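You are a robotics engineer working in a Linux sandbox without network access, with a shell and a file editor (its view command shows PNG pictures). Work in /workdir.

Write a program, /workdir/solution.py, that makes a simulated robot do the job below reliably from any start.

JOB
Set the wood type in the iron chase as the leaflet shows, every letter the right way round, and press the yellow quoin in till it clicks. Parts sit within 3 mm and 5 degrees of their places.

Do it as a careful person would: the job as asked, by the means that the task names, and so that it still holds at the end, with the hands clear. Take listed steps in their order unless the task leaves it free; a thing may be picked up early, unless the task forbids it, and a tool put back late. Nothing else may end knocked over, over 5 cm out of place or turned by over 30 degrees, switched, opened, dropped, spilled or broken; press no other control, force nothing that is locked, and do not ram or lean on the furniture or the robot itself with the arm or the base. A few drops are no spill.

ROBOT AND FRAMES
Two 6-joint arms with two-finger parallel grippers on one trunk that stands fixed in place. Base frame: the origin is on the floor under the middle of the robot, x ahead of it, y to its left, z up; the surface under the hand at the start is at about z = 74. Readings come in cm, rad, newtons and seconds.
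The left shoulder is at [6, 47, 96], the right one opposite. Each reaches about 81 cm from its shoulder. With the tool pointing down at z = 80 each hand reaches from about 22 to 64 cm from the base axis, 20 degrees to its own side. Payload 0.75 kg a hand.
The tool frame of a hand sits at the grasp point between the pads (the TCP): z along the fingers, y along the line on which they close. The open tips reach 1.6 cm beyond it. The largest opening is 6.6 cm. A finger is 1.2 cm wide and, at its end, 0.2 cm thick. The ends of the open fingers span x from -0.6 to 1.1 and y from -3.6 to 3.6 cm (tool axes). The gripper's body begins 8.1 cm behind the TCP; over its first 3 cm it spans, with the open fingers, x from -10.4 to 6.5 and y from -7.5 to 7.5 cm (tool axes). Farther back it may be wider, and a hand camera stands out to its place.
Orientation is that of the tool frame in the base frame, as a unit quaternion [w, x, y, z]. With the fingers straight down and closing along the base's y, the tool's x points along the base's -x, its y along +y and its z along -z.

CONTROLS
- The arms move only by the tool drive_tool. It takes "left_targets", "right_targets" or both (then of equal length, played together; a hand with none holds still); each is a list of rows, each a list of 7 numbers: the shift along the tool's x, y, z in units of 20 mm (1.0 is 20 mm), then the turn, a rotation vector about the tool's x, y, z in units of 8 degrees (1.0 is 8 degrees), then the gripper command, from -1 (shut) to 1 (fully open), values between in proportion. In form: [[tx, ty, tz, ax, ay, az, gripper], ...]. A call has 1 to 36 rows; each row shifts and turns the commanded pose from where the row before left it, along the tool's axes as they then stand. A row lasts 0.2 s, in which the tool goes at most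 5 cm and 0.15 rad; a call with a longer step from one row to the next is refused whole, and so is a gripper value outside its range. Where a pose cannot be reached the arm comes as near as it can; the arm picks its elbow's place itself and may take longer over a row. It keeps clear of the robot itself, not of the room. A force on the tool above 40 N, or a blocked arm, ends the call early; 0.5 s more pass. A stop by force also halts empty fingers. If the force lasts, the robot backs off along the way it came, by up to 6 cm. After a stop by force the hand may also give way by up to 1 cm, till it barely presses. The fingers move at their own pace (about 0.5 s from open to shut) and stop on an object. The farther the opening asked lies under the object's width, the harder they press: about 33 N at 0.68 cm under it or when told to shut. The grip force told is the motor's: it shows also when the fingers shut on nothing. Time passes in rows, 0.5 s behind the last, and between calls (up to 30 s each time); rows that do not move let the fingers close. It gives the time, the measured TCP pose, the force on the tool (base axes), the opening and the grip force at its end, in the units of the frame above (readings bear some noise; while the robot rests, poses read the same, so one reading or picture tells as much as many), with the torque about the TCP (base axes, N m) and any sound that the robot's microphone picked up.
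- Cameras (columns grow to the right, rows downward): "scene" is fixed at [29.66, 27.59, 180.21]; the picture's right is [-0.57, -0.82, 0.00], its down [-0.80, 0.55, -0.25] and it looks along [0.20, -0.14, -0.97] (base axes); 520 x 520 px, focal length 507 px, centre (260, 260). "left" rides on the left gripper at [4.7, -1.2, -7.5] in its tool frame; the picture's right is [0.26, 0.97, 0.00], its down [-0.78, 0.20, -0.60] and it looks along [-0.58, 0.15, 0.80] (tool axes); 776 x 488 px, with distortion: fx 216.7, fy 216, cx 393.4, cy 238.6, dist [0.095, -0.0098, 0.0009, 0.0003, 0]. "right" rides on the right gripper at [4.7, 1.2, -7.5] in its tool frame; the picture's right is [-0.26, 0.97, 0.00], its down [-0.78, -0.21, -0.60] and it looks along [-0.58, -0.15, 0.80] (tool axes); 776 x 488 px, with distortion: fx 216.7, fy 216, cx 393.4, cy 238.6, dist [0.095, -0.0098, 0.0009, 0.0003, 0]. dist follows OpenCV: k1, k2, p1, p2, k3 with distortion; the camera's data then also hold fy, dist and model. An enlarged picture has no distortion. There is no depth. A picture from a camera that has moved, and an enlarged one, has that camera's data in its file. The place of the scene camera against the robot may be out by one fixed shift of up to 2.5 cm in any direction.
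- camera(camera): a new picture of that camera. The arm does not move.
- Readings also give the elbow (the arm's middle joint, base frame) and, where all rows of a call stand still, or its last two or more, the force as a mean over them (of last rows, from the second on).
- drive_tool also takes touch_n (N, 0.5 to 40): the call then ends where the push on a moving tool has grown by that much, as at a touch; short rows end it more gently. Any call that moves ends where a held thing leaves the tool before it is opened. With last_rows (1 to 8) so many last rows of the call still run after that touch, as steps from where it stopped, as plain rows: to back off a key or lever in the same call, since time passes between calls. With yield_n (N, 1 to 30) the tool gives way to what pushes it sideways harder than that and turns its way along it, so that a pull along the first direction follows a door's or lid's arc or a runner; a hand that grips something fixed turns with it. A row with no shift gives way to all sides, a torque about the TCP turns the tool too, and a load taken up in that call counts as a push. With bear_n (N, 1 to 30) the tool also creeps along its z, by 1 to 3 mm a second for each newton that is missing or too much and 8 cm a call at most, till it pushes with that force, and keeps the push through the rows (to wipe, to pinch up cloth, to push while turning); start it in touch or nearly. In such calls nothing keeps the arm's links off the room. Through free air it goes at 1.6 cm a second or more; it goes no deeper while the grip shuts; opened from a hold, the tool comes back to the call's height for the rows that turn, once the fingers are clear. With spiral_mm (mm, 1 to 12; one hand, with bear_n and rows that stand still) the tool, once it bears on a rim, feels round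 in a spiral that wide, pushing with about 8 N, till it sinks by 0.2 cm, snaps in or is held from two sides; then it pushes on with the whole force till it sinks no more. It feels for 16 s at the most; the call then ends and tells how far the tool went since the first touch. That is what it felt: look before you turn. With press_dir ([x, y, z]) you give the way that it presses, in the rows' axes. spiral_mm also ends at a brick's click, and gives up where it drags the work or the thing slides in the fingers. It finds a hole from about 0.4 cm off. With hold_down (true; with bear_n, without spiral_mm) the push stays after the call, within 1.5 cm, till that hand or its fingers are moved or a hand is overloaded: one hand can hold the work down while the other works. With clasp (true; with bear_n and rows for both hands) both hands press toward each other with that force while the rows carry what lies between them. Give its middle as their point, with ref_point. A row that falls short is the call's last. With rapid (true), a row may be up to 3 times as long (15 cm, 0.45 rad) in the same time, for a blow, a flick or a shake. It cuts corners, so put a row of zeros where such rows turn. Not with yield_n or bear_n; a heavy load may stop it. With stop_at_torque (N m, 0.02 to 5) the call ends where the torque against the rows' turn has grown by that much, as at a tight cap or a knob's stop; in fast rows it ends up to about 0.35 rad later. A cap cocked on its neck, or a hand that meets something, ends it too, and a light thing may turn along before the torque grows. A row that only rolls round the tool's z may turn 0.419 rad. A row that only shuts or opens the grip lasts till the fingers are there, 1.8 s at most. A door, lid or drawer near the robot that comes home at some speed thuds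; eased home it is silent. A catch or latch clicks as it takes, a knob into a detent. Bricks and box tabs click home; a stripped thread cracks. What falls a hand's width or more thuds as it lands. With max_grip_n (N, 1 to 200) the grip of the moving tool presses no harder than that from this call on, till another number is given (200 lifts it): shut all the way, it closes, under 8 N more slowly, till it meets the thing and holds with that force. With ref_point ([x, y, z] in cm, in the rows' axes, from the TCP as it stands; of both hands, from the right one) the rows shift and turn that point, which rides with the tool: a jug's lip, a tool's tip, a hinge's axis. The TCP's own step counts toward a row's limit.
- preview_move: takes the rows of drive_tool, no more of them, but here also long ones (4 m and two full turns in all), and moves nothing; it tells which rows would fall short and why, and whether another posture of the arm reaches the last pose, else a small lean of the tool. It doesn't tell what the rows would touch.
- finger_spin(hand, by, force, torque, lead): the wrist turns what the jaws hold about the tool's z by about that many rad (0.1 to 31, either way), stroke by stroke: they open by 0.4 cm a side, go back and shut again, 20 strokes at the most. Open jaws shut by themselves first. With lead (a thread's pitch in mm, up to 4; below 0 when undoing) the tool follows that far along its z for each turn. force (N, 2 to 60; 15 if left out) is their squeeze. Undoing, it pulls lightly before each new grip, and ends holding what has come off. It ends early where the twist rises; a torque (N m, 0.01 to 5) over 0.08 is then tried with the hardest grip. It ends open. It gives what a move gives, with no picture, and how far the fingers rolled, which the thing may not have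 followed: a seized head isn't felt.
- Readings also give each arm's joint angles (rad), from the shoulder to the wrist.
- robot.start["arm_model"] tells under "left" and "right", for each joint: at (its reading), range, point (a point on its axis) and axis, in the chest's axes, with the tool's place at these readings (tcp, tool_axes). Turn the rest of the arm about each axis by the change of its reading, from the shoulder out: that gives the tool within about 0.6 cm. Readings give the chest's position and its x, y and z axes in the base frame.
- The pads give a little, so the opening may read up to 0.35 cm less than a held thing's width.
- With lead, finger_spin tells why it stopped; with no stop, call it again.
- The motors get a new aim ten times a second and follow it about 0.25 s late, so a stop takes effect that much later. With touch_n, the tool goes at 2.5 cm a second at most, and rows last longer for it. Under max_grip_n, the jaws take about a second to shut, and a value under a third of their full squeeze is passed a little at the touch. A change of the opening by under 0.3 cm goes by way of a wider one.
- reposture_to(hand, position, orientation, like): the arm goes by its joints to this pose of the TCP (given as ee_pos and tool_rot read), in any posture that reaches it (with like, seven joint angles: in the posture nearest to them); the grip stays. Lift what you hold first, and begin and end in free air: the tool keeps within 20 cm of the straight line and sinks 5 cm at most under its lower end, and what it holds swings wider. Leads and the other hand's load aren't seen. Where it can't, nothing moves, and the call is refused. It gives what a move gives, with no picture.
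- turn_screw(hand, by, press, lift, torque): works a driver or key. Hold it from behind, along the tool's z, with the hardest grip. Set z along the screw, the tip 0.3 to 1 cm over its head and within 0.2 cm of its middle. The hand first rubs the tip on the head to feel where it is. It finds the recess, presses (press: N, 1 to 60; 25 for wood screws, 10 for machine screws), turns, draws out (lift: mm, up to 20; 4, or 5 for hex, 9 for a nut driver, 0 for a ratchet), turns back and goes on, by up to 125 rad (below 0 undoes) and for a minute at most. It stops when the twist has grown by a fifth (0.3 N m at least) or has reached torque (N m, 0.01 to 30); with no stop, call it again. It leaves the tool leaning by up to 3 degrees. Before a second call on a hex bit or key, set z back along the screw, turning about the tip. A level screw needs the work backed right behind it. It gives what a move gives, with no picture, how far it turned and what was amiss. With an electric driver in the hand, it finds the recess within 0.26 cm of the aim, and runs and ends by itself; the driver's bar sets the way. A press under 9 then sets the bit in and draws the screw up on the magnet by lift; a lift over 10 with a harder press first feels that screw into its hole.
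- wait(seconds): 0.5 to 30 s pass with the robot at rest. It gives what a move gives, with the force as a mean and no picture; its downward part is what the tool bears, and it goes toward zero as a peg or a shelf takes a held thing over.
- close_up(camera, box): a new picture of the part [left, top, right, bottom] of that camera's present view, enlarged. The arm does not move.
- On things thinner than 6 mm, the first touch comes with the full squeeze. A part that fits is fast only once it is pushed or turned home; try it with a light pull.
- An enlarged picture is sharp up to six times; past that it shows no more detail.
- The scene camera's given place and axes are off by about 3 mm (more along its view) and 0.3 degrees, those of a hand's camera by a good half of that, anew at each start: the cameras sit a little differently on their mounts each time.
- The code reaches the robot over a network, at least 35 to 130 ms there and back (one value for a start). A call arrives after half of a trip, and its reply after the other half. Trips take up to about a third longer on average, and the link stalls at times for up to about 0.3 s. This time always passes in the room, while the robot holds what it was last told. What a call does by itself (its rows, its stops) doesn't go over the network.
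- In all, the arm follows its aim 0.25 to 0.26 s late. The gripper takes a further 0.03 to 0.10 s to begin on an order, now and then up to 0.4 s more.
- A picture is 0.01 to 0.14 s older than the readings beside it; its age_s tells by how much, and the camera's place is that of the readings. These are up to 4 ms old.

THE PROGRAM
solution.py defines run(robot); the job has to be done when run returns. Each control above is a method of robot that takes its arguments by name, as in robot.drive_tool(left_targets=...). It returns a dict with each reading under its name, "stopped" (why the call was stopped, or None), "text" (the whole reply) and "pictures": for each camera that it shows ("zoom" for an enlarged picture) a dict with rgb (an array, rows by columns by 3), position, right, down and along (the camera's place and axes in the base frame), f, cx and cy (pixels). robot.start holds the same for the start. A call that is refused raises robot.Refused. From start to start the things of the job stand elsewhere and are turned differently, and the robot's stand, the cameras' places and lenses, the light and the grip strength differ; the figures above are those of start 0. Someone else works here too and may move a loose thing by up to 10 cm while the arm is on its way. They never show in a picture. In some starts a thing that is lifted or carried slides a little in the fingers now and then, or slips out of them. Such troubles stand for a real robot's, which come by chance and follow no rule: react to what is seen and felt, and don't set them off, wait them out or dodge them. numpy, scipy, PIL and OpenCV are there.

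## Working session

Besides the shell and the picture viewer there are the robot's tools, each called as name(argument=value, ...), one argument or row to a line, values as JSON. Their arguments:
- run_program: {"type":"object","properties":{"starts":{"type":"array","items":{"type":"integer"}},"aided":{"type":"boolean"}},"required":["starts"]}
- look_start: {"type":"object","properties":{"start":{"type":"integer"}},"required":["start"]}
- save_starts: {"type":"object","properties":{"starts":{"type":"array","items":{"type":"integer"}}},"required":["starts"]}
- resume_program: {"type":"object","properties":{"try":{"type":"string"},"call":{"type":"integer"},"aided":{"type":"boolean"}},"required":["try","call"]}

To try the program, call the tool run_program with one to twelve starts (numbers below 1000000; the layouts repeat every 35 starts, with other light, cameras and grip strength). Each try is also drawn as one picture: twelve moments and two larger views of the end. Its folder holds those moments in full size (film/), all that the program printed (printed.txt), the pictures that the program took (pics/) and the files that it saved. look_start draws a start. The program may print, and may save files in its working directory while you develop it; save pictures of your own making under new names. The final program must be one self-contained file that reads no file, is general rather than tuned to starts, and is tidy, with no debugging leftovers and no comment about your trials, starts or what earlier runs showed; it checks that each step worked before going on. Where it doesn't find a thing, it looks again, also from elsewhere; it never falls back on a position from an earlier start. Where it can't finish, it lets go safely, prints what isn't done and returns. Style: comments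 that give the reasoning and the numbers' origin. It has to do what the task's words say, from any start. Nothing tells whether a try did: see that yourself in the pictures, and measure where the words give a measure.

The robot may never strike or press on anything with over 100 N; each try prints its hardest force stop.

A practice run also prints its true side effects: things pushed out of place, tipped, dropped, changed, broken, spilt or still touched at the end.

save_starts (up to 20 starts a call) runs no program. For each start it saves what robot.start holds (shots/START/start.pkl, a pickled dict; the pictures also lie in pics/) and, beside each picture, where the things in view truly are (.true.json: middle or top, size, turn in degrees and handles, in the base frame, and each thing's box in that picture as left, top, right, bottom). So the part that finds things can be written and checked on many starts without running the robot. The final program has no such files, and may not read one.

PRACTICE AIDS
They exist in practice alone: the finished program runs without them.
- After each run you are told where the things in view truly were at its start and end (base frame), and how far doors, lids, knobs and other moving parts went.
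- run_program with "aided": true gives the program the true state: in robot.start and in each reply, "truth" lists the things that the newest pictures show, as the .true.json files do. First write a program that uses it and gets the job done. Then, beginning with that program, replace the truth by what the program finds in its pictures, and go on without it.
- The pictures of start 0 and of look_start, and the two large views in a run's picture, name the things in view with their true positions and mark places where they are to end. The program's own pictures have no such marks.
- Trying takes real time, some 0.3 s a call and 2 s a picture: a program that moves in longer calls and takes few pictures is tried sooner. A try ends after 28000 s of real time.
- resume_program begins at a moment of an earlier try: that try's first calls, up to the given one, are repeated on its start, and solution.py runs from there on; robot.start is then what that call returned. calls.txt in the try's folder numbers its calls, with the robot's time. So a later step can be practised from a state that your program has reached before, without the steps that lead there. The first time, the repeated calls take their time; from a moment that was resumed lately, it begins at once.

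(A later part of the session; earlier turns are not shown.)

View /tmp/a.png

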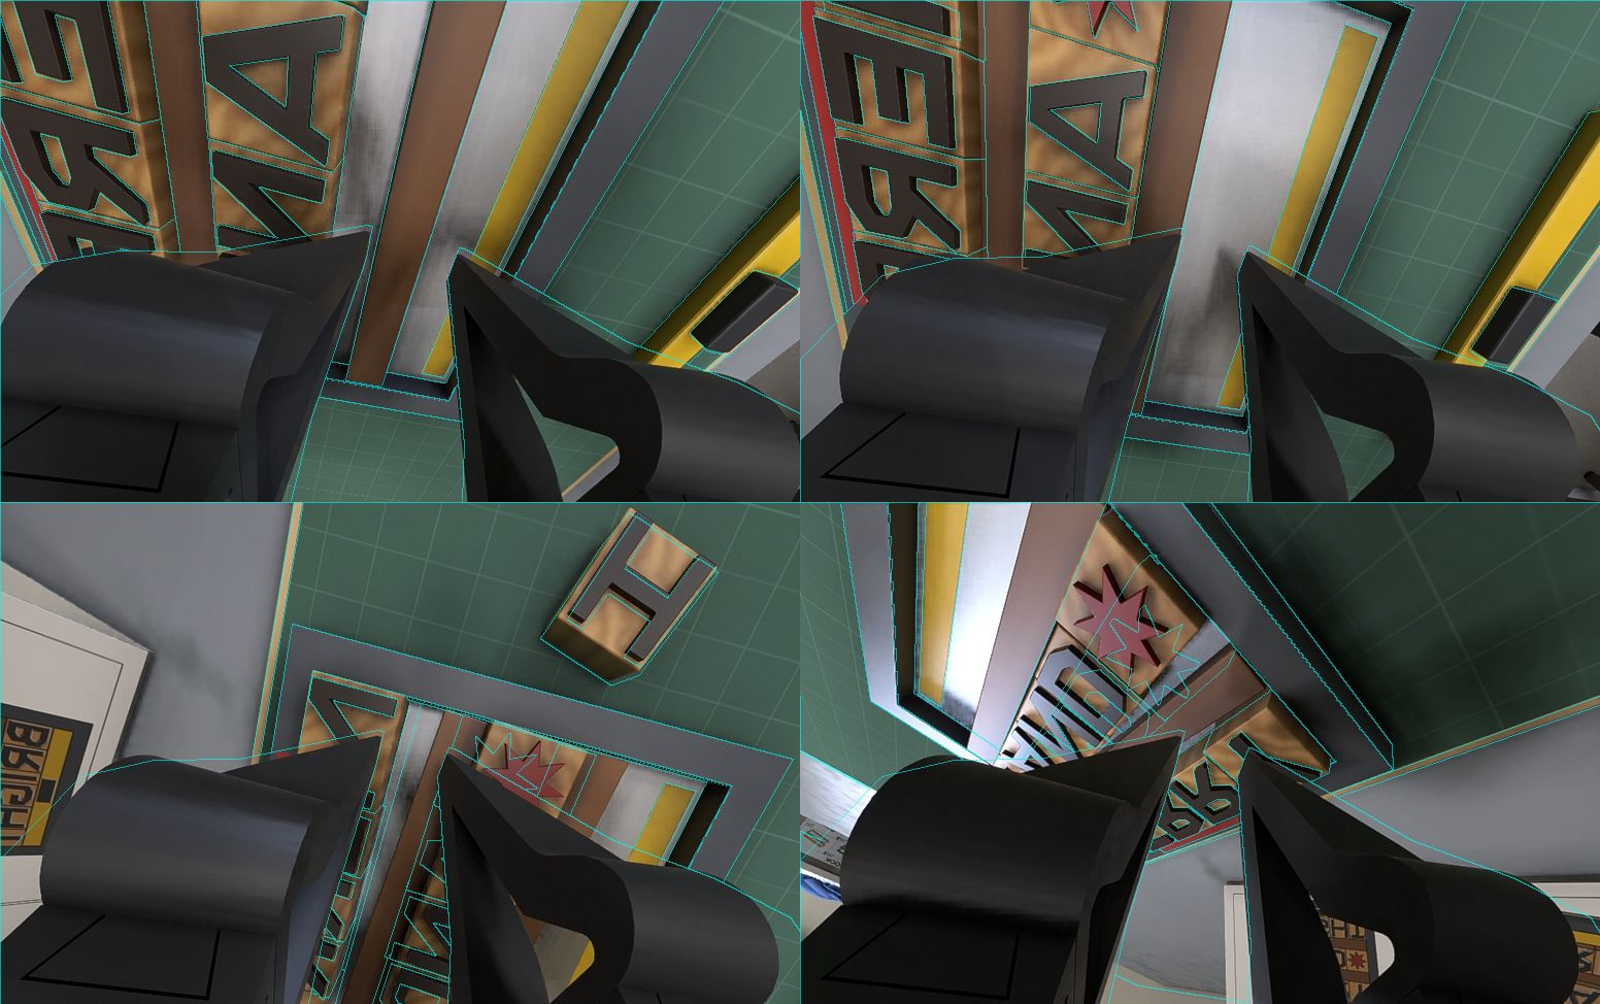

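```bash
cd /workdir; W=200 dev/lg 032_start26 | grep -n "Setback" ; W=200 dev/lg 032_start26 | grep -B14 -A6 "Setback" | cut -c1-200 | head -90
```

```text
44: 277 !! Setback R isn't where it was #92
231:1050 !! Setback stopped in row 8 (right hand): the held thing left the tool; the commanded pose is now the measured one #426
 217 > take E(-3.02 -37.62 0.10 y37.8 t0.0) #71
 223 look 18 r ok 0.97/120 0.00/0 ch [-0.01 -0. -0.01] corr 0.02 0.11 E(-3.07 -37.61 0.10 y36.7 t0.0) 0.98
 227 lower r lean 20 elbow 1.95 [-0.08 -0.12 -0.04]
 234 look 19 r ok 0.92/134 0.00/0 ch [-0.01 -0. -0.01] corr 0.00 0.07 E(-3.01 -37.62 4.99 y37.2 t0.7~) 0.93
 234 > put E #78
 234 way True 2 [ 5.49 -1.8 1.75] [ 5.99 -2.55 1.66]
 242 look 20 r ok 0.93/87 0.93/462 ch [-0. -0. 0.01] corr 0.01 0.01 E(5.30 -2.17 4.06 y0.2 t3.8~) 0.95
 242 way True 2 [ 5.5 -1.8 1.75] [ 6. -2.55 1.65]
 246 lower r lean 23 elbow 0.89 [ 0.02 -0.04 0.12]
 250 slide [ 1. -1. 0.] [ 6. -2.49 1.5 ] miss [-0. 0.06 -0.16] [-0.04 -0.24 0.12]
 258 look 21 r ok 1.00/75 0.94/444 ch [-0. -0.04 0.07] corr 0.01 0.02 E(5.98 -2.47 1.30 y0.2 t0.0) 0.93
 258 > take R(12.87 3.99 0.58 y96.3 t23.9~) #87
 277 FORGET R(12.87 3.99 0.58 y96.3 t23.9~) 0.1836734693877551
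 277 look 22 l ok 1.00/146 0.89/181 ch [ 0. -0.04 0.09] corr 0.10 0.10 R(12.87 3.99 0.58 y96.3 t23.9~) 0.18 LOST
 277 !! Setback R isn't where it was #92
 277 > recover #92
 300 survey 19 missing [] st:98/99 st:99/100 qu:89/87 Y:96/96 N:91/91 A:92/92 B:91/88 T:86/84 G:88/88 M:87/82 R:93/93 H:86/86 *:96/95 I:98/100 *:92/96 E:92/79 R:87/86 D:90/91 R:87/0
 300 > inspect [] #106
 300 > take R(-8.11 -14.42 1.00 y-18.4 t0.0) #106
 310 look 23 r ok 0.95/211 0.63/131 ch [ 0. -0. 0.01] corr 0.04 0.08 R(-8.10 -14.39 1.00 y-18.4 t0.0) 0.99
 316 lower r lean 30 elbow 2.14 [-0.13 -0.08 -0.05]
--
 992 > take B(4.21 28.84 1.00 y26.1 t0.0) #402
 999 look 78 l ok 0.97/364 0.73/105 ch [ 0.12 -0.08 -0.12] corr 0.00 0.00 B(4.20 28.85 1.00 y25.7 t0.0) 0.95
1001 lower l lean 20 elbow 1.93 [ 0.09 0.07 -0.02]
1006 look 79 l ok 0.92/246 0.00/0 ch [ 0.12 -0.08 -0.12] corr 0.00 0.00 B(4.58 28.89 5.19 y25.8 t1.4~) 0.94
1006 > put B #408
1006 way True 2 [-4.6 -6.42 1.52] [-4.1 -6.92 1.42]
1013 look 80 l ok 0.85/229 0.87/165 ch [ 0.1 -0.05 -0.08] corr 0.01 0.01 B(-4.92 -6.00 4.32 y0.7 t0.7~) 0.85
1013 way True 2 [-4.61 -6.4 1.52] [-4.11 -6.9 1.42]
1018 lower l lean 20 elbow 0.98 [ 0.03 -0.02 0.11]
1021 slide [ 1. -1. -0.] [-4.14 -6.99 1.45] miss [-0.03 -0.09 0.03] [-0.03 -0.14 -0.12]
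1027 look 81 l ok 0.83/232 0.89/179 ch [ 0.09 -0. 0.06] corr 0.00 0.01 B(-4.16 -6.84 1.30 y0.2 t0.0) 0.87
1028 > take R(12.57 -27.98 0.71 y-1.4 t23.4~) #417
1042 look 82 r ok 0.74/425 0.73/292 ch [0.09 0.01 0.04] corr 0.05 0.05 R(12.61 -28.13 0.66 y-0.5 t23.1~) 0.89
1046 lower r lean 37 elbow 0.75 [ 0.17 -0.02 -0.07]
1050 !! Setback stopped in row 8 (right hand): the held thing left the tool; the commanded pose is now the measured one #426
1050 > recover #426
1052 FORGET R(12.61 -28.13 0.66 y-0.5 t23.1~) 0.889763779527559
1066 survey 19 missing [] st:90/77 st:100/92 qu:89/86 Y:97/89 N:94/84 A:90/87 B:87/93 T:86/84 G:88/88 M:90/83 R:89/78 H:86/86 *:90/95 I:98/100 *:96/90 E:90/72 D:87/79 R:95/81 R:82/0
1066 > inspect [] #437
1066 > take R(12.72 -28.50 0.69 y3.7 t22.7~) #437
1075 look 83 r ok 0.69/416 0.38/118 ch [ 0.11 -0.06 -0.05] corr 0.02 0.02 R(12.72 -28.49 0.74 y3.4 t23.6~) 0.94
```

```bash
cd /workdir; W=200 dev/lg 032_start163 | grep "look\|> push\|> put" | awk '/look/{for(i=1;i<=NF;i++) if($i=="ch"){s=$0; sub(/.*ch \[/,"",s); sub(/\].*/,"",s); split(s,a," "); d=sqrt((a[1]-x)^2+(a[2]-y)^2); if(d>0.09) print prev "  ==> " s; x=a[1]; y=a[2]}} /> /{prev=$0}' | cut -c1-160; echo; for r in 58 26 119 160 161 162; do echo $r; W=200 dev/lg 032_start$r | grep "look\|> push\|> put" | awk '/look/{for(i=1;i<=NF;i++) if($i=="ch"){s=$0; sub(/.*ch \[/,"",s); sub(/\].*/,"",s); split(s,a," "); d=sqrt((a[1]-x)^2+(a[2]-y)^2); if(d>0.12) print prev "  ==> " s; x=a[1]; y=a[2]}} /> /{prev=$0}' | cut -c1-160; done
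```

```text
 221 > push ('Y(5.73 6.64 1.30 y-0.4 t0.0)', (-0.17197115546800454)) #73  ==>  0.13 -0.09 -0.42
 618 > push ('st(1.69 0.06 0.88 y-0.8 t0.0)', (-0.5924529323909138)) #254  ==>  0.38 0.1 -0.34

58
26
  ==>  0.12 -0.34 0.17
  ==> -0.01 0.01 0.01
 321 > put R #116  ==>  0.01 -0.7 0.02
 402 > put None #172  ==>  0.02 -0.07 0.07
119
 751 > put N #295  ==>  0.11 -0.18 -0.06
 751 > put N #295  ==>  0.08 -0.01 -0. 
160
1304 > put T #601  ==> 0.11 0.06 0.11
161
 785 > put * #309  ==> -0.11 0.01 0.01
162
```

```bash
cd /workdir; cat src/c_vision.py
```

```text
# ======================================================================================
# Vision. The known shapes are drawn as a camera should see them, the drawn edges are
# sought in the real picture, and the poses are changed till the two agree.
# ======================================================================================

def chroma(rgb):
    """Red against green, green against blue, and a little brightness, all as logarithms:
    shade and a colour cast then add the same amount to both sides of an edge."""
    logs = np.log(np.asarray(rgb, np.float32) + 10)
    return logs @ np.array([[1, 0, 0], [-1, 1, 0.2], [0, -1, 0]], np.float32)


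HUES = chroma(PALETTE)


class View:
    """A picture without distortion, and the pose T of its camera."""

    def __init__(self, rgb, f, centre, T):
        self.rgb, self.f, self.centre, self.T = rgb.astype(np.float32), f, np.array(centre), T
        self.height, self.width = rgb.shape[:2]
        self.hue = chroma(cv2.GaussianBlur(self.rgb, (0, 0), 0.7))

    @classmethod
    def of(cls, picture):
        U, _, V = np.linalg.svd(np.stack([picture[k] for k in ("right", "down", "along")], 1))
        centre = (picture["cx"] - 0.5, picture["cy"] - 0.5)
        return cls(picture["rgb"], picture["f"], centre, pose(picture["position"], U @ V))

    def pixels(self, points):
        local = apply(inv(self.T), points)
        return self.f * local[..., :2] / np.maximum(local[..., 2:], 1e-3) + self.centre

    def shows(self, points, margin=3):
        uv = self.pixels(points)
        return (uv > margin).all(-1) & (uv < (self.width - 1 - margin, self.height - 1 - margin)).all(-1)

    def scale(self, point):
        """Pixels for each cm at a point."""
        return self.f / max(apply(inv(self.T), point)[2], 1.0)

    def window(self, point, scale, size):
        """A square picture, size cm wide, as if the camera looked straight at a point."""
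        local = apply(inv(self.T), point)
        R, f, n = rot(turn_between(EZ, local)), scale * length(local), round(size * scale)
        rays = np.dstack([*np.meshgrid(*[(np.arange(n) - (n - 1) / 2) / f] * 2), np.ones((n, n))]) @ R.T
        rgb = cv2.GaussianBlur(self.rgb, (0, 0), max(0.35 * self.scale(point) / scale, 0.1))
        rgb = sample(rgb, self.f * rays[..., :2] / np.maximum(rays[..., 2:], 1e-3) + self.centre)
        return View(rgb, f, [(n - 1) / 2] * 2, self.T @ pose(R=R))

    def ground_map(self, image, z, step):
        """An image of this view, laid flat on the height z: rows go with x, columns with y."""
        xs, ys = np.arange(AREA[0], AREA[1], step), np.arange(AREA[2], AREA[3], step)
        points = np.dstack([*np.meshgrid(xs, ys, indexing="ij"), np.full((len(xs), len(ys)), z)])
        return np.where(self.shows(points, 0), sample(image, self.pixels(points)), 0), points


def sample(image, uv):
    return cv2.remap(image, uv.astype(np.float32), None, cv2.INTER_LINEAR, borderMode=cv2.BORDER_REPLICATE)


def clip_loop(loop, planes):
    for plane in planes:
        side = loop @ plane
        if (side < 0).any():
            kept = []
            for i in range(len(loop)):
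                if (side[i - 1] < 0) != (side[i] < 0):
                    kept.append(loop[i - 1] + (loop[i] - loop[i - 1]) * side[i - 1] / (side[i - 1] - side[i]))
                if side[i] >= 0:
                    kept.append(loop[i])
            loop = np.array(kept).reshape(-1, 3)
    return loop


def fill(image, loops, value):
    cv2.fillPoly(image, [np.round(loop * 16).astype(np.int32) for loop in loops], value, shift=4)


class Drawing:
    """For each pixel of a view: which body should show, in which colour, and one over its depth."""

    def __init__(self, view, bodies):
        w, h, f, (cx, cy) = view.width, view.height, view.f, view.centre
        self.bodies = list(bodies)
        self.owner, self.colour = np.full((h, w), -1, np.int8), np.full((h, w), UNKNOWN, np.int8)
        self.near = np.full((h, w), 1e-6, np.float32)
        planes = np.array([(f, 0, cx + 2), (-f, 0, w + 2 - cx), (0, f, cy + 2), (0, -f, h + 2 - cy)])
        xs, ys = np.float32((np.arange(w) - cx) / f), np.float32((np.arange(h) - cy) / f)
        to_camera = inv(view.T)
        for number, body in enumerate(self.bodies):
            shape, T = body.shape, to_camera @ body.T
            outside = apply(T, shape.corners) @ planes.T < 0
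            if outside.all(0).any():
                continue
            normals = shape.normals @ T[:3, :3].T
            distances = (normals * apply(T, shape.anchors)).sum(1)
            for i in np.nonzero(distances < -1e-6)[0]:
                loops = [clip_loop(apply(T, loop), planes[outside.any(0)]) for loop in shape.loops[i]]
                loops = [f * v[:, :2] / np.maximum(v[:, 2:], 1e-6) + (cx, cy) for v in loops if len(v) > 2]
                if not loops:
                    continue
                x0, y0 = np.maximum(loops[0].min(0), 0).astype(int)
                x1, y1 = np.minimum(loops[0].max(0) + 2, (w, h)).astype(int)
                if x1 <= x0 or y1 <= y0:
                    continue
                mask, box = np.zeros((y1 - y0, x1 - x0), np.uint8), np.s_[y0:y1, x0:x1]
                fill(mask, [loop - (x0, y0) for loop in loops], 1)
                a, b, c = np.float32(normals[i] / distances[i])
                near = a * xs[x0:x1] + (b * ys[y0:y1, None] + c)
                mask = (mask > 0) & (near > self.near[box])
                np.copyto(self.near[box], near, where=mask)
                np.copyto(self.owner[box], number, where=mask)
                np.copyto(self.colour[box], int(shape.colours[i]), where=mask)

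    def at(self, uv):
        """Owner, colour and depth at these pixels."""
        h, w = self.owner.shape
        x, y = np.clip(np.round(uv).astype(int), 0, (w - 1, h - 1)).T
        return self.owner[y, x], self.colour[y, x], 1 / self.near[y, x]


class Edges:
    """Points of a body, the normals of their edges in the picture, and where they were seen."""

    def __init__(self, body, points, normals, seen, found):
        self.body, self.points, self.normals, self.seen, self.found = body, points, normals, seen, found

    def misfit(self, view):
        """Distances in pixels, and how they change as the body and as the camera moves."""
        world = apply(self.body.T, self.points)
        local = apply(inv(view.T), world)
        xy = local[:, :2] / local[:, 2:]
        error = ((view.f * xy + view.centre - self.seen) * self.normals).sum(1)
        slope = view.f / local[:, 2:] * np.c_[self.normals, -(self.normals * xy).sum(1)] @ view.T[:3, :3].T
        return (error, np.c_[slope, np.cross(world - self.body.T[:3, 3], slope)],
                -np.c_[slope, np.cross(world - view.T[:3, 3], slope)])

    def matches(self, view):
        """Which points were seen where they belong: within 0.6 mm, or 1.2 pixels if that is more."""
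        error, slope, _ = self.misfit(view)
        return self.found & (np.abs(error) < np.maximum(1.2, 0.06 * length(slope[:, :3])))


def project_edges(view, points, directions):
    uv = view.pixels(points)
    along = unit(view.pixels(points + 0.01 * directions) - uv)
    return uv, np.c_[-along[:, 1], along[:, 0]], apply(inv(view.T), points)[:, 2]


def profiles(image, uv, normals, steps):
    """The picture across each edge, as a mean over three lines against its grain."""
    across = uv[:, None] + steps[:, None] * normals[:, None]
    along = 1.2 * np.c_[-normals[:, 1], normals[:, 0]][:, None]
    return (sample(image, across - along) + sample(image, across) + sample(image, across + along)) / 3


def summit(values, best):
    """The place of each row's peak near the column best, to a fraction of a column."""
    best = np.clip(best, 1, values.shape[1] - 2)
    a, b, c = (values[np.arange(len(best)), best + k] for k in (-1, 0, 1))
    return best + np.clip(0.5 * (a - c) / np.minimum(a - 2 * b + c, -1e-6), -1, 1)


def find_edges(view, drawing, body, reach):
    """Seeks the body's edges that should show a change of colour, within reach pixels."""
    shape, number = body.shape, drawing.bodies.index(body)
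    if not view.shows(apply(body.T, shape.points[::10])).any():
        return None
    eye = apply(inv(body.T), view.T[:3, 3])
    use = ((eye - shape.points) * shape.normals[shape.faces]).sum(1) > 0
    use &= view.shows(apply(body.T, shape.points))
    points, inside = shape.points[use], shape.colours[shape.faces[use]]
    uv, normals, depth = project_edges(view, apply(body.T, points), shape.directions[use] @ body.T[:3, :3].T)
    slack = 0.05 + 5 * depth / view.f
    owner, colour, drawn = drawing.at(uv - 1.6 * normals)
    use = (owner == number) & (colour == inside) & (drawn > depth - slack)
    owner, outside, drawn = drawing.at(uv + 1.6 * normals)
    use &= (owner == number) | (drawn > depth - slack * np.where(np.isin(outside, (MAT, TABLE)), 1, 0.3))
    change = HUES[outside] - HUES[inside]
    use &= (length(change) > 0.12) & ((outside != HAND) | (inside == HAND)) & (outside != UNKNOWN)
    if not use.any():
        return None
    points, uv, normals, change = points[use], uv[use], normals[use], change[use]
    # The expected change of hue picks the edge, nearer ones first ...
    hue = profiles(view.hue, uv, normals, np.arange(-reach - 3, reach + 4.0))
    rise = np.einsum("nkc,nc->nk", hue[:, 4:] - hue[:, :-4], change / length(change)[:, None] ** 2)
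    steps = np.arange(-reach - 1, reach + 2.0)
    best = np.argmax(np.minimum(rise, 0.5 + 0.3 * rise) * (1 - 0.5 * (steps / (reach + 1)) ** 2), 1)
    found = (rise[np.arange(len(best)), best] > 0.15) & (np.abs(steps[best]) <= reach)
    seen = uv + (summit(rise, best) + steps[0])[:, None] * normals
    # ... and brightness, which the cameras render more sharply than hue, places it.
    rgb = profiles(view.rgb, seen, normals, np.arange(-3, 3.1, 0.5))
    rise = length(rgb[:, 3:] - rgb[:, :-3])
    seen += (summit(rise, np.argmax(rise * np.hanning(14)[2:-2], 1)) - 4.5)[:, None] * 0.5 * normals
    return Edges(body, points, normals, seen, found)


def find_grid(view, drawing, reach):
    """Seeks the mat's thin bright lines, where they lie more than 16 pixels apart."""
    uv, normals, depth = project_edges(view, *GRID)
    use = view.shows(GRID[0]) & (depth < view.f / 8)
    for step in (-reach - 3, 0, reach + 3):
        use &= drawing.at(uv + step * normals)[1] == MAT
    if not use.any():
        return None
    uv, normals = uv[use], normals[use]
    light = 5 * profiles(view.hue, uv, normals, np.arange(-reach - 3, reach + 4.0))[..., 2]
    left, right = light[:, :-4], light[:, 4:]
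    ridge = light[:, 2:-2] - 0.5 * (left + right) - 0.3 * np.abs(left - right)
    best = np.argmax(ridge, 1)
    found = (ridge.max(1) > 0.02) & (np.abs(best - reach - 1) <= reach)
    return Edges(BENCH, GRID[0][use], normals, uv + (summit(ridge, best) - reach - 1)[:, None] * normals, found)


UNSEEN = (0.0, 0)


def fit(view, bodies, freedom, reaches, carried=()):
    """Moves what freedom names (bodies, and the view itself with the bodies it carries) till drawing
    and picture agree. freedom gives each one's expected error as a step. Returns for each body in
    sight the share of its edge points that match and their number, and the movers' covariances."""
    movers = list(freedom)
    starts, seats = [mover.T for mover in movers], [inv(view.T) @ body.T for body in carried]
    prior = 1 / np.concatenate([freedom[mover] for mover in movers]) ** 2
    for reach in reaches:
        drawing = Drawing(view, bodies)
        sought = [body for body in bodies if body in freedom or view in freedom and body is BENCH]
        edges = [find_edges(view, drawing, body, reach) for body in sought]
        if view in freedom and reach <= 5:
            edges.append(find_grid(view, drawing, reach))
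        edges = [e for e in edges if e is not None]
        for cut in np.maximum(1.6, 1.3 * reach * 0.65 ** np.arange(4)):
            normal = np.diag(prior)
            pull = -prior * np.concatenate([offset(m.T, T) for m, T in zip(movers, starts)])
            for e in edges:
                error, by_body, by_camera = e.misfit(view)
                # Neighbouring points err alike, so each counts as if it were 1.5 pixels out.
                weight = e.found * np.clip(1 - (error / cut) ** 2, 0, None) ** 2 / 1.5 ** 2
                moving = [(movers.index(m), J) for m, J in ((e.body, by_body), (view, by_camera)) if m in freedom]
                columns = np.concatenate([6 * k + np.arange(6) for k, _ in moving])
                J = np.hstack([J for _, J in moving])
                normal[np.ix_(columns, columns)] += J.T @ (J * weight[:, None])
                pull[columns] -= J.T @ (weight * error)
            for mover, step in zip(movers, np.linalg.solve(normal, pull).reshape(-1, 6)):
                mover.T = moved(mover.T, step)
        for body, seat in zip(carried, seats):
            body.T = view.T @ seat
    matches = {}
    for e in edges:
        matches[e.body] = np.r_[matches.get(e.body, []), e.matches(view)]
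    covariance = np.linalg.inv(normal)
    return ({body: (m.mean(), len(m)) for body, m in matches.items()},
            {m: covariance[6 * k:6 * k + 6, 6 * k:6 * k + 6] for k, m in enumerate(movers)})


def freedom_of(shift, turn, flat=False):
    """Expected errors of a pose in cm and degrees; a flat thing only slides and spins."""
    if flat:
        return np.array([shift, shift, 0.003, 1e-3, 1e-3, turn * DEG])
    return np.array([shift] * 3 + [turn * DEG] * 3)


def aim_view(view, bodies, carried, expected):
    """Brings a view that may be centimetres and degrees out near enough for its edges to be sought. Edges
    look much alike, so this goes by the hues of whole areas, in a small copy of the picture."""
    small = View(cv2.resize(view.rgb, None, fx=0.25, fy=0.25, interpolation=cv2.INTER_AREA),
                 view.f / 4, (view.centre - 1.5) / 4, view.T)
    clear = cv2.dilate(np.uint8(Drawing(small, carried).owner >= 0), np.ones((5, 5), np.uint8)) == 0
    grid = np.dstack(np.meshgrid(np.arange(small.width), np.arange(small.height)))
    rays = np.dstack([(grid - small.centre) / small.f, np.ones(clear.shape)])

    def compare(blur):
        """The places that should show, and the picture's and the drawing's hues there."""
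        drawing = Drawing(small, bodies)
        points = apply(small.T, rays / drawing.near[..., None])
        use = clear & (np.abs(points[..., 0] + 4) < 21) & (np.abs(points[..., 1]) < 45)     # short of the leaflet
        share = cv2.GaussianBlur(np.float32(use), (0, 0), blur)[..., None] + 1e-6
        seen, drawn = (cv2.GaussianBlur(hue[..., :2] * use[..., None], (0, 0), blur) / share
                       for hue in (small.hue, HUES[drawing.colour]))
        return use, points, seen - seen[use].mean(0), drawn - drawn[use].mean(0)

    def settle(T):
        small.T = T
        for blur in (9, 7, 5, 4, 3, 2.5, 2, 1.5, 1.2):
            use, points, seen, drawn = compare(blur)
            slopes = np.stack(np.gradient((seen + drawn) / 2, axis=(1, 0)), -1)[use].reshape(-1, 2)
            points, error = np.repeat(points[use], 2, 0), (seen - drawn)[use].ravel()
            J = Edges(BENCH, points, slopes, 0, None).misfit(small)[2]
            weight = 1 / (0.1 ** 2 + error ** 2) / (4 * blur ** 2)
            step = np.linalg.solve(J.T @ (J * weight[:, None]) + np.diag(expected ** -2.0),
                                   -J.T @ (weight * error) - offset(small.T, view.T) / expected ** 2)
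            small.T = moved(small.T, 1.3 * step)
        return (seen * drawn)[use].sum() / np.sqrt((seen[use] ** 2).sum() * (drawn[use] ** 2).sum()), small.T

    best = settle(view.T)
    for turn in (EX, -EX, EY, -EY):
        if best[0] < 0.9:
            best = max(best, settle(view.T @ pose(R=rot(8 * DEG * turn))), key=lambda result: result[0])
    for body in carried:
        body.T = best[1] @ inv(view.T) @ body.T
    view.T = best[1]
    return best[0]
```

```bash
cd /workdir; cat src/d_search.py
```

```text
# ======================================================================================
# Finding parts whose place isn't known.
# ======================================================================================

AREA = (-26, 34, -66, 66)   # the table from its near edge on, as far as the arms reach
WARM = (RIM, YELLOW, WOOD, BROWN)


class Part(Body):
    def __init__(self, kind, T):
        super().__init__(kind.shape, T)
        self.kind, self.flat, self.pushes = kind, False, 0
        self.failed = []        # the holds on it that didn't work
        self.by_hand = False    # whether a hand's camera has seen it, which outweighs the scene camera
        self.checked = False    # whether it has had a second look since it was last moved
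        # The shares of its edges and of its colour that matched when it was found, what that was worth
        # against other readings of the picture, and the share of edges at the last close look.
        self.match = self.purity = self.score = self.seen = 0.0

    @property
    def middle(self):
        return self.T[:3, 3]

    @property
    def upright(self):
        return self.T[2, 2] > 0.7

    def distance(self, points):
        local = apply(inv(self.T), points)
        return np.min([box_distance(local - middle, half) for middle, half in self.kind.boxes], 0)

    def step_from(self, T):
        """The step from the pose T to the nearest of the part's poses that look alike, in T's axes."""
        steps = [offset(inv(T) @ self.T @ pose(R=like), pose()) for like in self.kind.likes]
        return min(steps, key=lambda step: length(step[3:]))


def likeness(view, drawing, colour, neighbourhood=None):
    """For each pixel, from 1 if it has the colour of a part's body to -1 if it hasn't. Sunlight and
    shade tint things as much as half the difference between wood and table, so the tint of the bare
    ground nearby is taken off."""
    tint = (view.hue - HUES[drawing.colour])[..., :2]
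    bare = np.isin(drawing.colour, (TABLE, MAT, IRON, BED))
    usual = np.median(tint[bare], 0) if bare.any() else np.zeros(2)
    if neighbourhood:
        coded = np.uint8(np.clip(128 + 150 * np.where(bare[..., None], tint, usual), 0, 255))
        usual = (np.dstack([cv2.medianBlur(coded[..., k].copy(), neighbourhood | 1) for k in (0, 1)]) - 128.0) / 150
    red, yellow = np.moveaxis(view.hue[..., :2] - usual, -1, 0)
    # The two add up to 0.45 (in glare) to 0.85 for wood, to 0.3 at most for ink and to less for the ground.
    # Yellow less red is over 0.6 for the quoin, about 0.1 for a strip and far below 0 for a star.
    low, high = {WOOD: (-0.45, np.inf), BROWN: (-0.45, 0.37), YELLOW: (0.37, np.inf)}[colour]
    margin = np.minimum(red + yellow - 0.33, np.minimum(yellow - red - low, high - yellow + red))
    return np.float32(np.clip(margin / 0.15, -1, 1))


def warmth(view, known, colour=WOOD, neighbourhood=None):
    """Likeness to a colour, which counts in a pixel's favour only if nothing known accounts for it."""
    drawing = Drawing(view, known)
    warm = likeness(view, drawing, colour, neighbourhood)
    explained = cv2.dilate(np.uint8(np.isin(drawing.colour, WARM + (RED, INK))), np.ones((3, 3), np.uint8)) > 0
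    return np.float32(np.where(drawing.colour == HAND, 0, np.where(explained, np.minimum(warm, 0), warm)))


def shows_ink(view, part, others):
    """Whether a block that is taken to lie with a bare face up has something dark on that face.
    Its edges alone don't tell: they match those of any block of about its size."""
    if part.upright:
        return False
    drawing, axis = Drawing(view, others + [part]), np.abs(part.T[2, :3]).argmax()
    grid = np.reshape(np.meshgrid(*[np.linspace(-0.8, 0.8, 12)] * 2), (2, -1)).T
    points = apply(part.T, np.insert(grid, axis, np.sign(part.T[2, axis]), 1) * part.kind.half)
    uv = view.pixels(points[view.shows(points)])
    uv = uv[drawing.at(uv)[0] == len(others)]
    # The leanest letter covers a third of its block.
    return len(uv) > 20 and (sample(likeness(view, drawing, WOOD), uv[None]) < 0.35).mean() > 0.18


def stencils(view, kind, poses):
    """For each pose, how much of each pixel would show the colour of the part's body."""
    # The rim round a letter is only 2 mm wide, so it is drawn three times as large and then reduced.
    box = 3 * view.pixels(apply(poses, SIGNS * kind.half)) + 1
    marks = [3 * view.pixels(apply(poses, np.c_[loop, np.full(len(loop), kind.corners[:, 2].max())])) + 1
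             for loop in kind.marks]
    facing = ((view.T[:3, 3] - poses[:, :3, 3]) * poses[:, :3, 2]).sum(1) > kind.half[2]
    masks = []
    for k in range(len(poses)):
        mask = np.zeros((3 * view.height, 3 * view.width), np.float32)
        fill(mask, [cv2.convexHull(np.float32(box[k]))], 1)
        if marks and facing[k]:
            fill(mask, [loop[k] for loop in marks], 0)
        masks.append(cv2.resize(mask, (view.width, view.height), interpolation=cv2.INTER_AREA))
    return np.array(masks)


def support(point, others, margin):
    """The height of what a point could rest on: the bench, or a part that is hardly higher than it."""
    height = ground(*point[:2], margin)
    for other in others:
        top = other.kind.top(other.T)
        if top < point[2] + 0.6 and other.distance(np.r_[point[:2], other.middle[2]]) < margin:
            height = max(height, top)
    return height


def let_rest(part, eye, others):
    """Slides a part along the line of sight, which one picture tells worst, till it rests."""
    for _ in range(2):
        corners = apply(part.T, part.kind.corners)
        lowest = corners[corners[:, 2].argmin()]
        if part.kind.long:
            # A picture from afar hardly shows a bar's slope either: it lies like a beam on the
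            # two points, one on each side of its middle, that hold the middle highest.
            axis, steps = unit(part.T[:3, 1] * (1, 1, 0)), np.arange(0.1, part.kind.half[1], 0.4)
            back, front = (np.array([support(part.middle + side * s * axis, others, 0.3) for s in steps])
                           for side in (-1, 1))
            slopes = (front - back[:, None]) / (steps + steps[:, None])
            heights = front - slopes * steps
            best = np.unravel_index(heights.argmax(), heights.shape)
            part.T = turned(part.T, turn_between(part.T[:3, 1], axis + slopes[best] * EZ), part.middle)
            part.flat = part.flat and abs(slopes[best]) < 0.01
            up = np.abs(part.T[2, :3]).argmax()
            drop = part.middle[2] - part.kind.half[up] - heights[best]
        elif part.flat:
            drop = lowest[2] - support(np.r_[part.middle[:2], lowest[2]], others, 0.3)
        else:
            drop = lowest[2] - support(lowest, others, -0.3)
        ray = part.middle - eye
        part.T = shifted(part.T, -ray * drop / ray[2])


def tilt_of(T):
    """The turn that would lay a part flat on the face that it is nearest to lying on."""
    axis = np.abs(T[2, :3]).argmax()
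    return turn_between(T[:3, axis] * np.sign(T[2, axis]), EZ)


def refine(view, part, known, reaches):
    """Fits a part that is roughly in place, first freely, then as lying flat if it nearly does.
    Returns the share of its edge points that match."""
    bodies, others = known + [part], [body for body in known if isinstance(body, Part)]
    part.flat = length(tilt_of(part.T)) < DEG
    let_rest(part, view.T[:3, 3], others)
    fit(view, bodies, {part: freedom_of(0.4, 12, part.kind.long)}, reaches)
    # A block that rests on the board's edge leans by 10 degrees at least.
    part.flat = length(tilt_of(part.T)) < 7 * DEG
    if part.flat:
        part.T = turned(part.T, tilt_of(part.T), part.middle)
    let_rest(part, view.T[:3, 3], others)
    freedom = freedom_of(0.3, 4, True) if part.flat else freedom_of(0.2, 3) * (1, 1, 0.1, 1, 1, 1)
    return fit(view, bodies, {part: freedom}, reaches[-2:])[0].get(part, UNSEEN)[0]


def coverage(view, warm, part):
    """How much unexplained colour a part would account for, in square cm, less what it would
    add wrongly; and that as a share of its own area."""
    mask = stencils(view, part.kind, part.T[None])[0] > 0.5
    gain = warm[mask].sum()
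    return gain / view.scale(part.middle) ** 2, gain / max(np.abs(warm[mask]).sum(), 1)


def spins(turns, step, span=360):
    return np.array([rot(EZ * a * DEG) @ rot(turn) for turn in turns for a in np.arange(0, span, step)])


UPRIGHT = [np.zeros(3)]
ON_SIDE = [EX * np.pi / 2, EX * -np.pi / 2, EY * np.pi / 2, EY * -np.pi / 2, EY * np.pi]
# Blocks that lie on the board's edge lean by up to 30 degrees; the fit makes up for 12.
LEANS = [rot(EZ * a * DEG) @ EX * 21 * DEG for a in range(0, 360, 45)]


def match_block(view, spot, known, kinds, turns, leans):
    """The part of these kinds that best explains the picture near a spot."""
    scale, size, slide = 7, 7.2, 11     # pixels to the cm, window in cm, and pixels searched each way
    window, wide = view.window(spot, scale, size), view.window(spot, scale, size + 2 * slide / scale)
    warm = warmth(wide, known)
    patches = np.lib.stride_tricks.sliding_window_view(warm, window.rgb.shape[:2])
    patches = patches.reshape(-1, window.width ** 2)
    guesses = []
    for kind in kinds:
        upright = spins(turns, 10, 360 / kind.fold if turns is UPRIGHT else 360)
        poses = pose(spot, np.concatenate([rot(lean) @ upright for lean in leans]))
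        scores = stencils(window, kind, poses).reshape(len(poses), -1) @ patches.T
        for k in np.argsort(-scores.max(1))[:1 if turns is UPRIGHT else 8]:
            down, right = (np.array(divmod(scores[k].argmax(), 2 * slide + 1)) - slide) / scale
            guesses.append((scores[k].max(), kind, shifted(poses[k], window.T[:3, :3] @ (right, down, 0))))
    guesses.sort(key=lambda guess: -guess[0])
    close = view.window(spot, 18, 12)
    warm, parts = warmth(close, known), []
    for score, kind, T in guesses[:3 if turns is UPRIGHT else 10]:
        if score > max(0.7 * guesses[0][0], 0.7 * scale ** 2):
            part = Part(kind, T)
            part.match = refine(close, part, known, (6, 4, 3))
            gain, part.purity = coverage(close, warm, part)
            part.score = gain * part.match
            if not shows_ink(close, part, known):
                parts.append(part)
    return max(parts, key=lambda part: part.score, default=None)


def match_bar(view, T, kind, known):
    """The strip or quoin that best explains the picture near a rough pose."""
    close = view.window(T[:3, 3], 18, 24)
    warm, parts = warmth(close, known, kind.colour, 150), []
    for roll in (0, 90, -90, 180) if kind.marks else (0, 90):
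        part = Part(kind, T @ pose(R=rot(EY * roll * DEG)))
        part.match = refine(close, part, known, (14, 8, 4, 3))
        gain, part.purity = coverage(close, warm, part)
        part.score = gain * part.match
        parts.append(part)
    return max(parts, key=lambda part: part.score)


def best_match(image, points, angles, patches):
    """Slides and turns a pattern of weighted rectangles over a ground map. Returns for each cell the
    best score, from -1 to 1 times the map's values, and the angle that gave it."""
    step = points[1, 0, 0] - points[0, 0, 0]
    n = int(max(length(np.array(outline)).max() for outline, _ in patches) / step) + 1
    best, which = np.full(image.shape, -np.inf), np.zeros(image.shape)
    for angle in angles:
        kernel = np.zeros((2 * n + 1, 2 * n + 1), np.float32)
        for outline, weight in patches:
            fill(kernel, [(np.array(outline) @ rot(EZ * angle)[:2, :2].T)[:, ::-1] / step + n], weight)
        score = cv2.filter2D(np.float32(image), -1, kernel / np.abs(kernel).sum(), borderType=cv2.BORDER_CONSTANT)
        best, which = np.maximum(score, best), np.where(score > best, angle, which)
    return best, which


def best_pose(image, points, angles, patches):
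    best, which = best_match(image, points, angles, patches)
    cell = np.unravel_index(best.argmax(), best.shape)
    return pose(points[cell], rot(EZ * which[cell]))


def green_map(view):
    return view.ground_map(np.clip((np.median(view.hue[..., 0]) - view.hue[..., 0]) / 0.2, 0, 1), 0, 0.5)


def find_mat(view):
    """The rough pose of the world: a green rectangle with a gap in it."""
    return best_pose(*green_map(view), np.arange(-45, 46, 3) * DEG,
                     [(rect(*np.add(BOARD, (-3, 3, -3, 3))), -1), (rect(*BOARD), 1), (CHASE_OUTLINE, -2)])


def find_gap(view):
    """The rough pose of the chase on the mat."""
    green, points = green_map(view)
    on_mat = (points[..., 0] > BOARD[0]) & (points[..., 0] < BOARD[1]) & (np.abs(points[..., 1]) < BOARD[3])
    return best_pose((green - 0.5) * on_mat, points, np.arange(-44, 45, 2) * DEG,
                     [(1.2 * np.array(CHASE_OUTLINE), 1), (CHASE_OUTLINE, -1)])


def find_leaflet(view):
    """Behind the board, the leaflet's lower edge is a line along which the picture turns brighter."""
    light, points = view.ground_map(view.hue[..., 2], TABLE_Z, 0.25)
    ahead, behind = np.roll(light, 2, 0), np.roll(light, -2, 0)
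    rise = np.clip((behind - ahead) / 0.05, 0, 1) * (ahead > 0) * (points[..., 0] > BOARD[1] + 2)
    return Leaflet(best_pose(rise, points, np.arange(-30, 31) * DEG, [(centred((0.5, Leaflet.WIDTH)), 1)]))


def wide_warmth(view, known, colour):
    """For a view of much of the table, in which the light changes over some 12 cm."""
    return warmth(view, known, colour, min(round(12 * view.f / view.T[2, 3]), 200))


def bar_spots(view, known, kind):
    """Rough poses of long bars of a kind's colour, the likeliest first."""
    step = 0.25
    warm, points = view.ground_map(wide_warmth(view, known, kind.colour), 0.6, step)
    # A bar is warm all along and has cold ground on both sides, unlike a chain of blocks.
    patches = [(centred((width, 2 * kind.half[1])), weight) for width, weight in ((5.0, -0.3), (2.8, 0), (1.5, 1))]
    best, which = best_match(warm, points, np.arange(0, 180, 3) * DEG, patches)
    return [pose(points[k], rot(EZ * which[k])) for k in peaks(best, 0.4, 3 / step)[:6]]


def block_spots(view, known, pale=False):
    """Middles of patches of unexplained wood colour, the largest first. Glare leaves only a pale trace of it."""
    step, warm = 0.25, wide_warmth(view, known, WOOD)
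    warm, points = view.ground_map(np.clip(warm + (1.0 if pale else 0.5), 0, 1) * (warm != 0), 1.0, step)
    amount = cv2.GaussianBlur(warm, (0, 0), 1.1 / step)
    return [points[k] for k in peaks(amount, 0.15, 1.2 / step)]


def peaks(image, least, radius):
    highest = cv2.dilate(image, np.ones((2 * int(radius) + 1,) * 2, np.uint8))
    return sorted(zip(*np.nonzero((image >= highest) & (image > least))), key=lambda k: -image[k])
```

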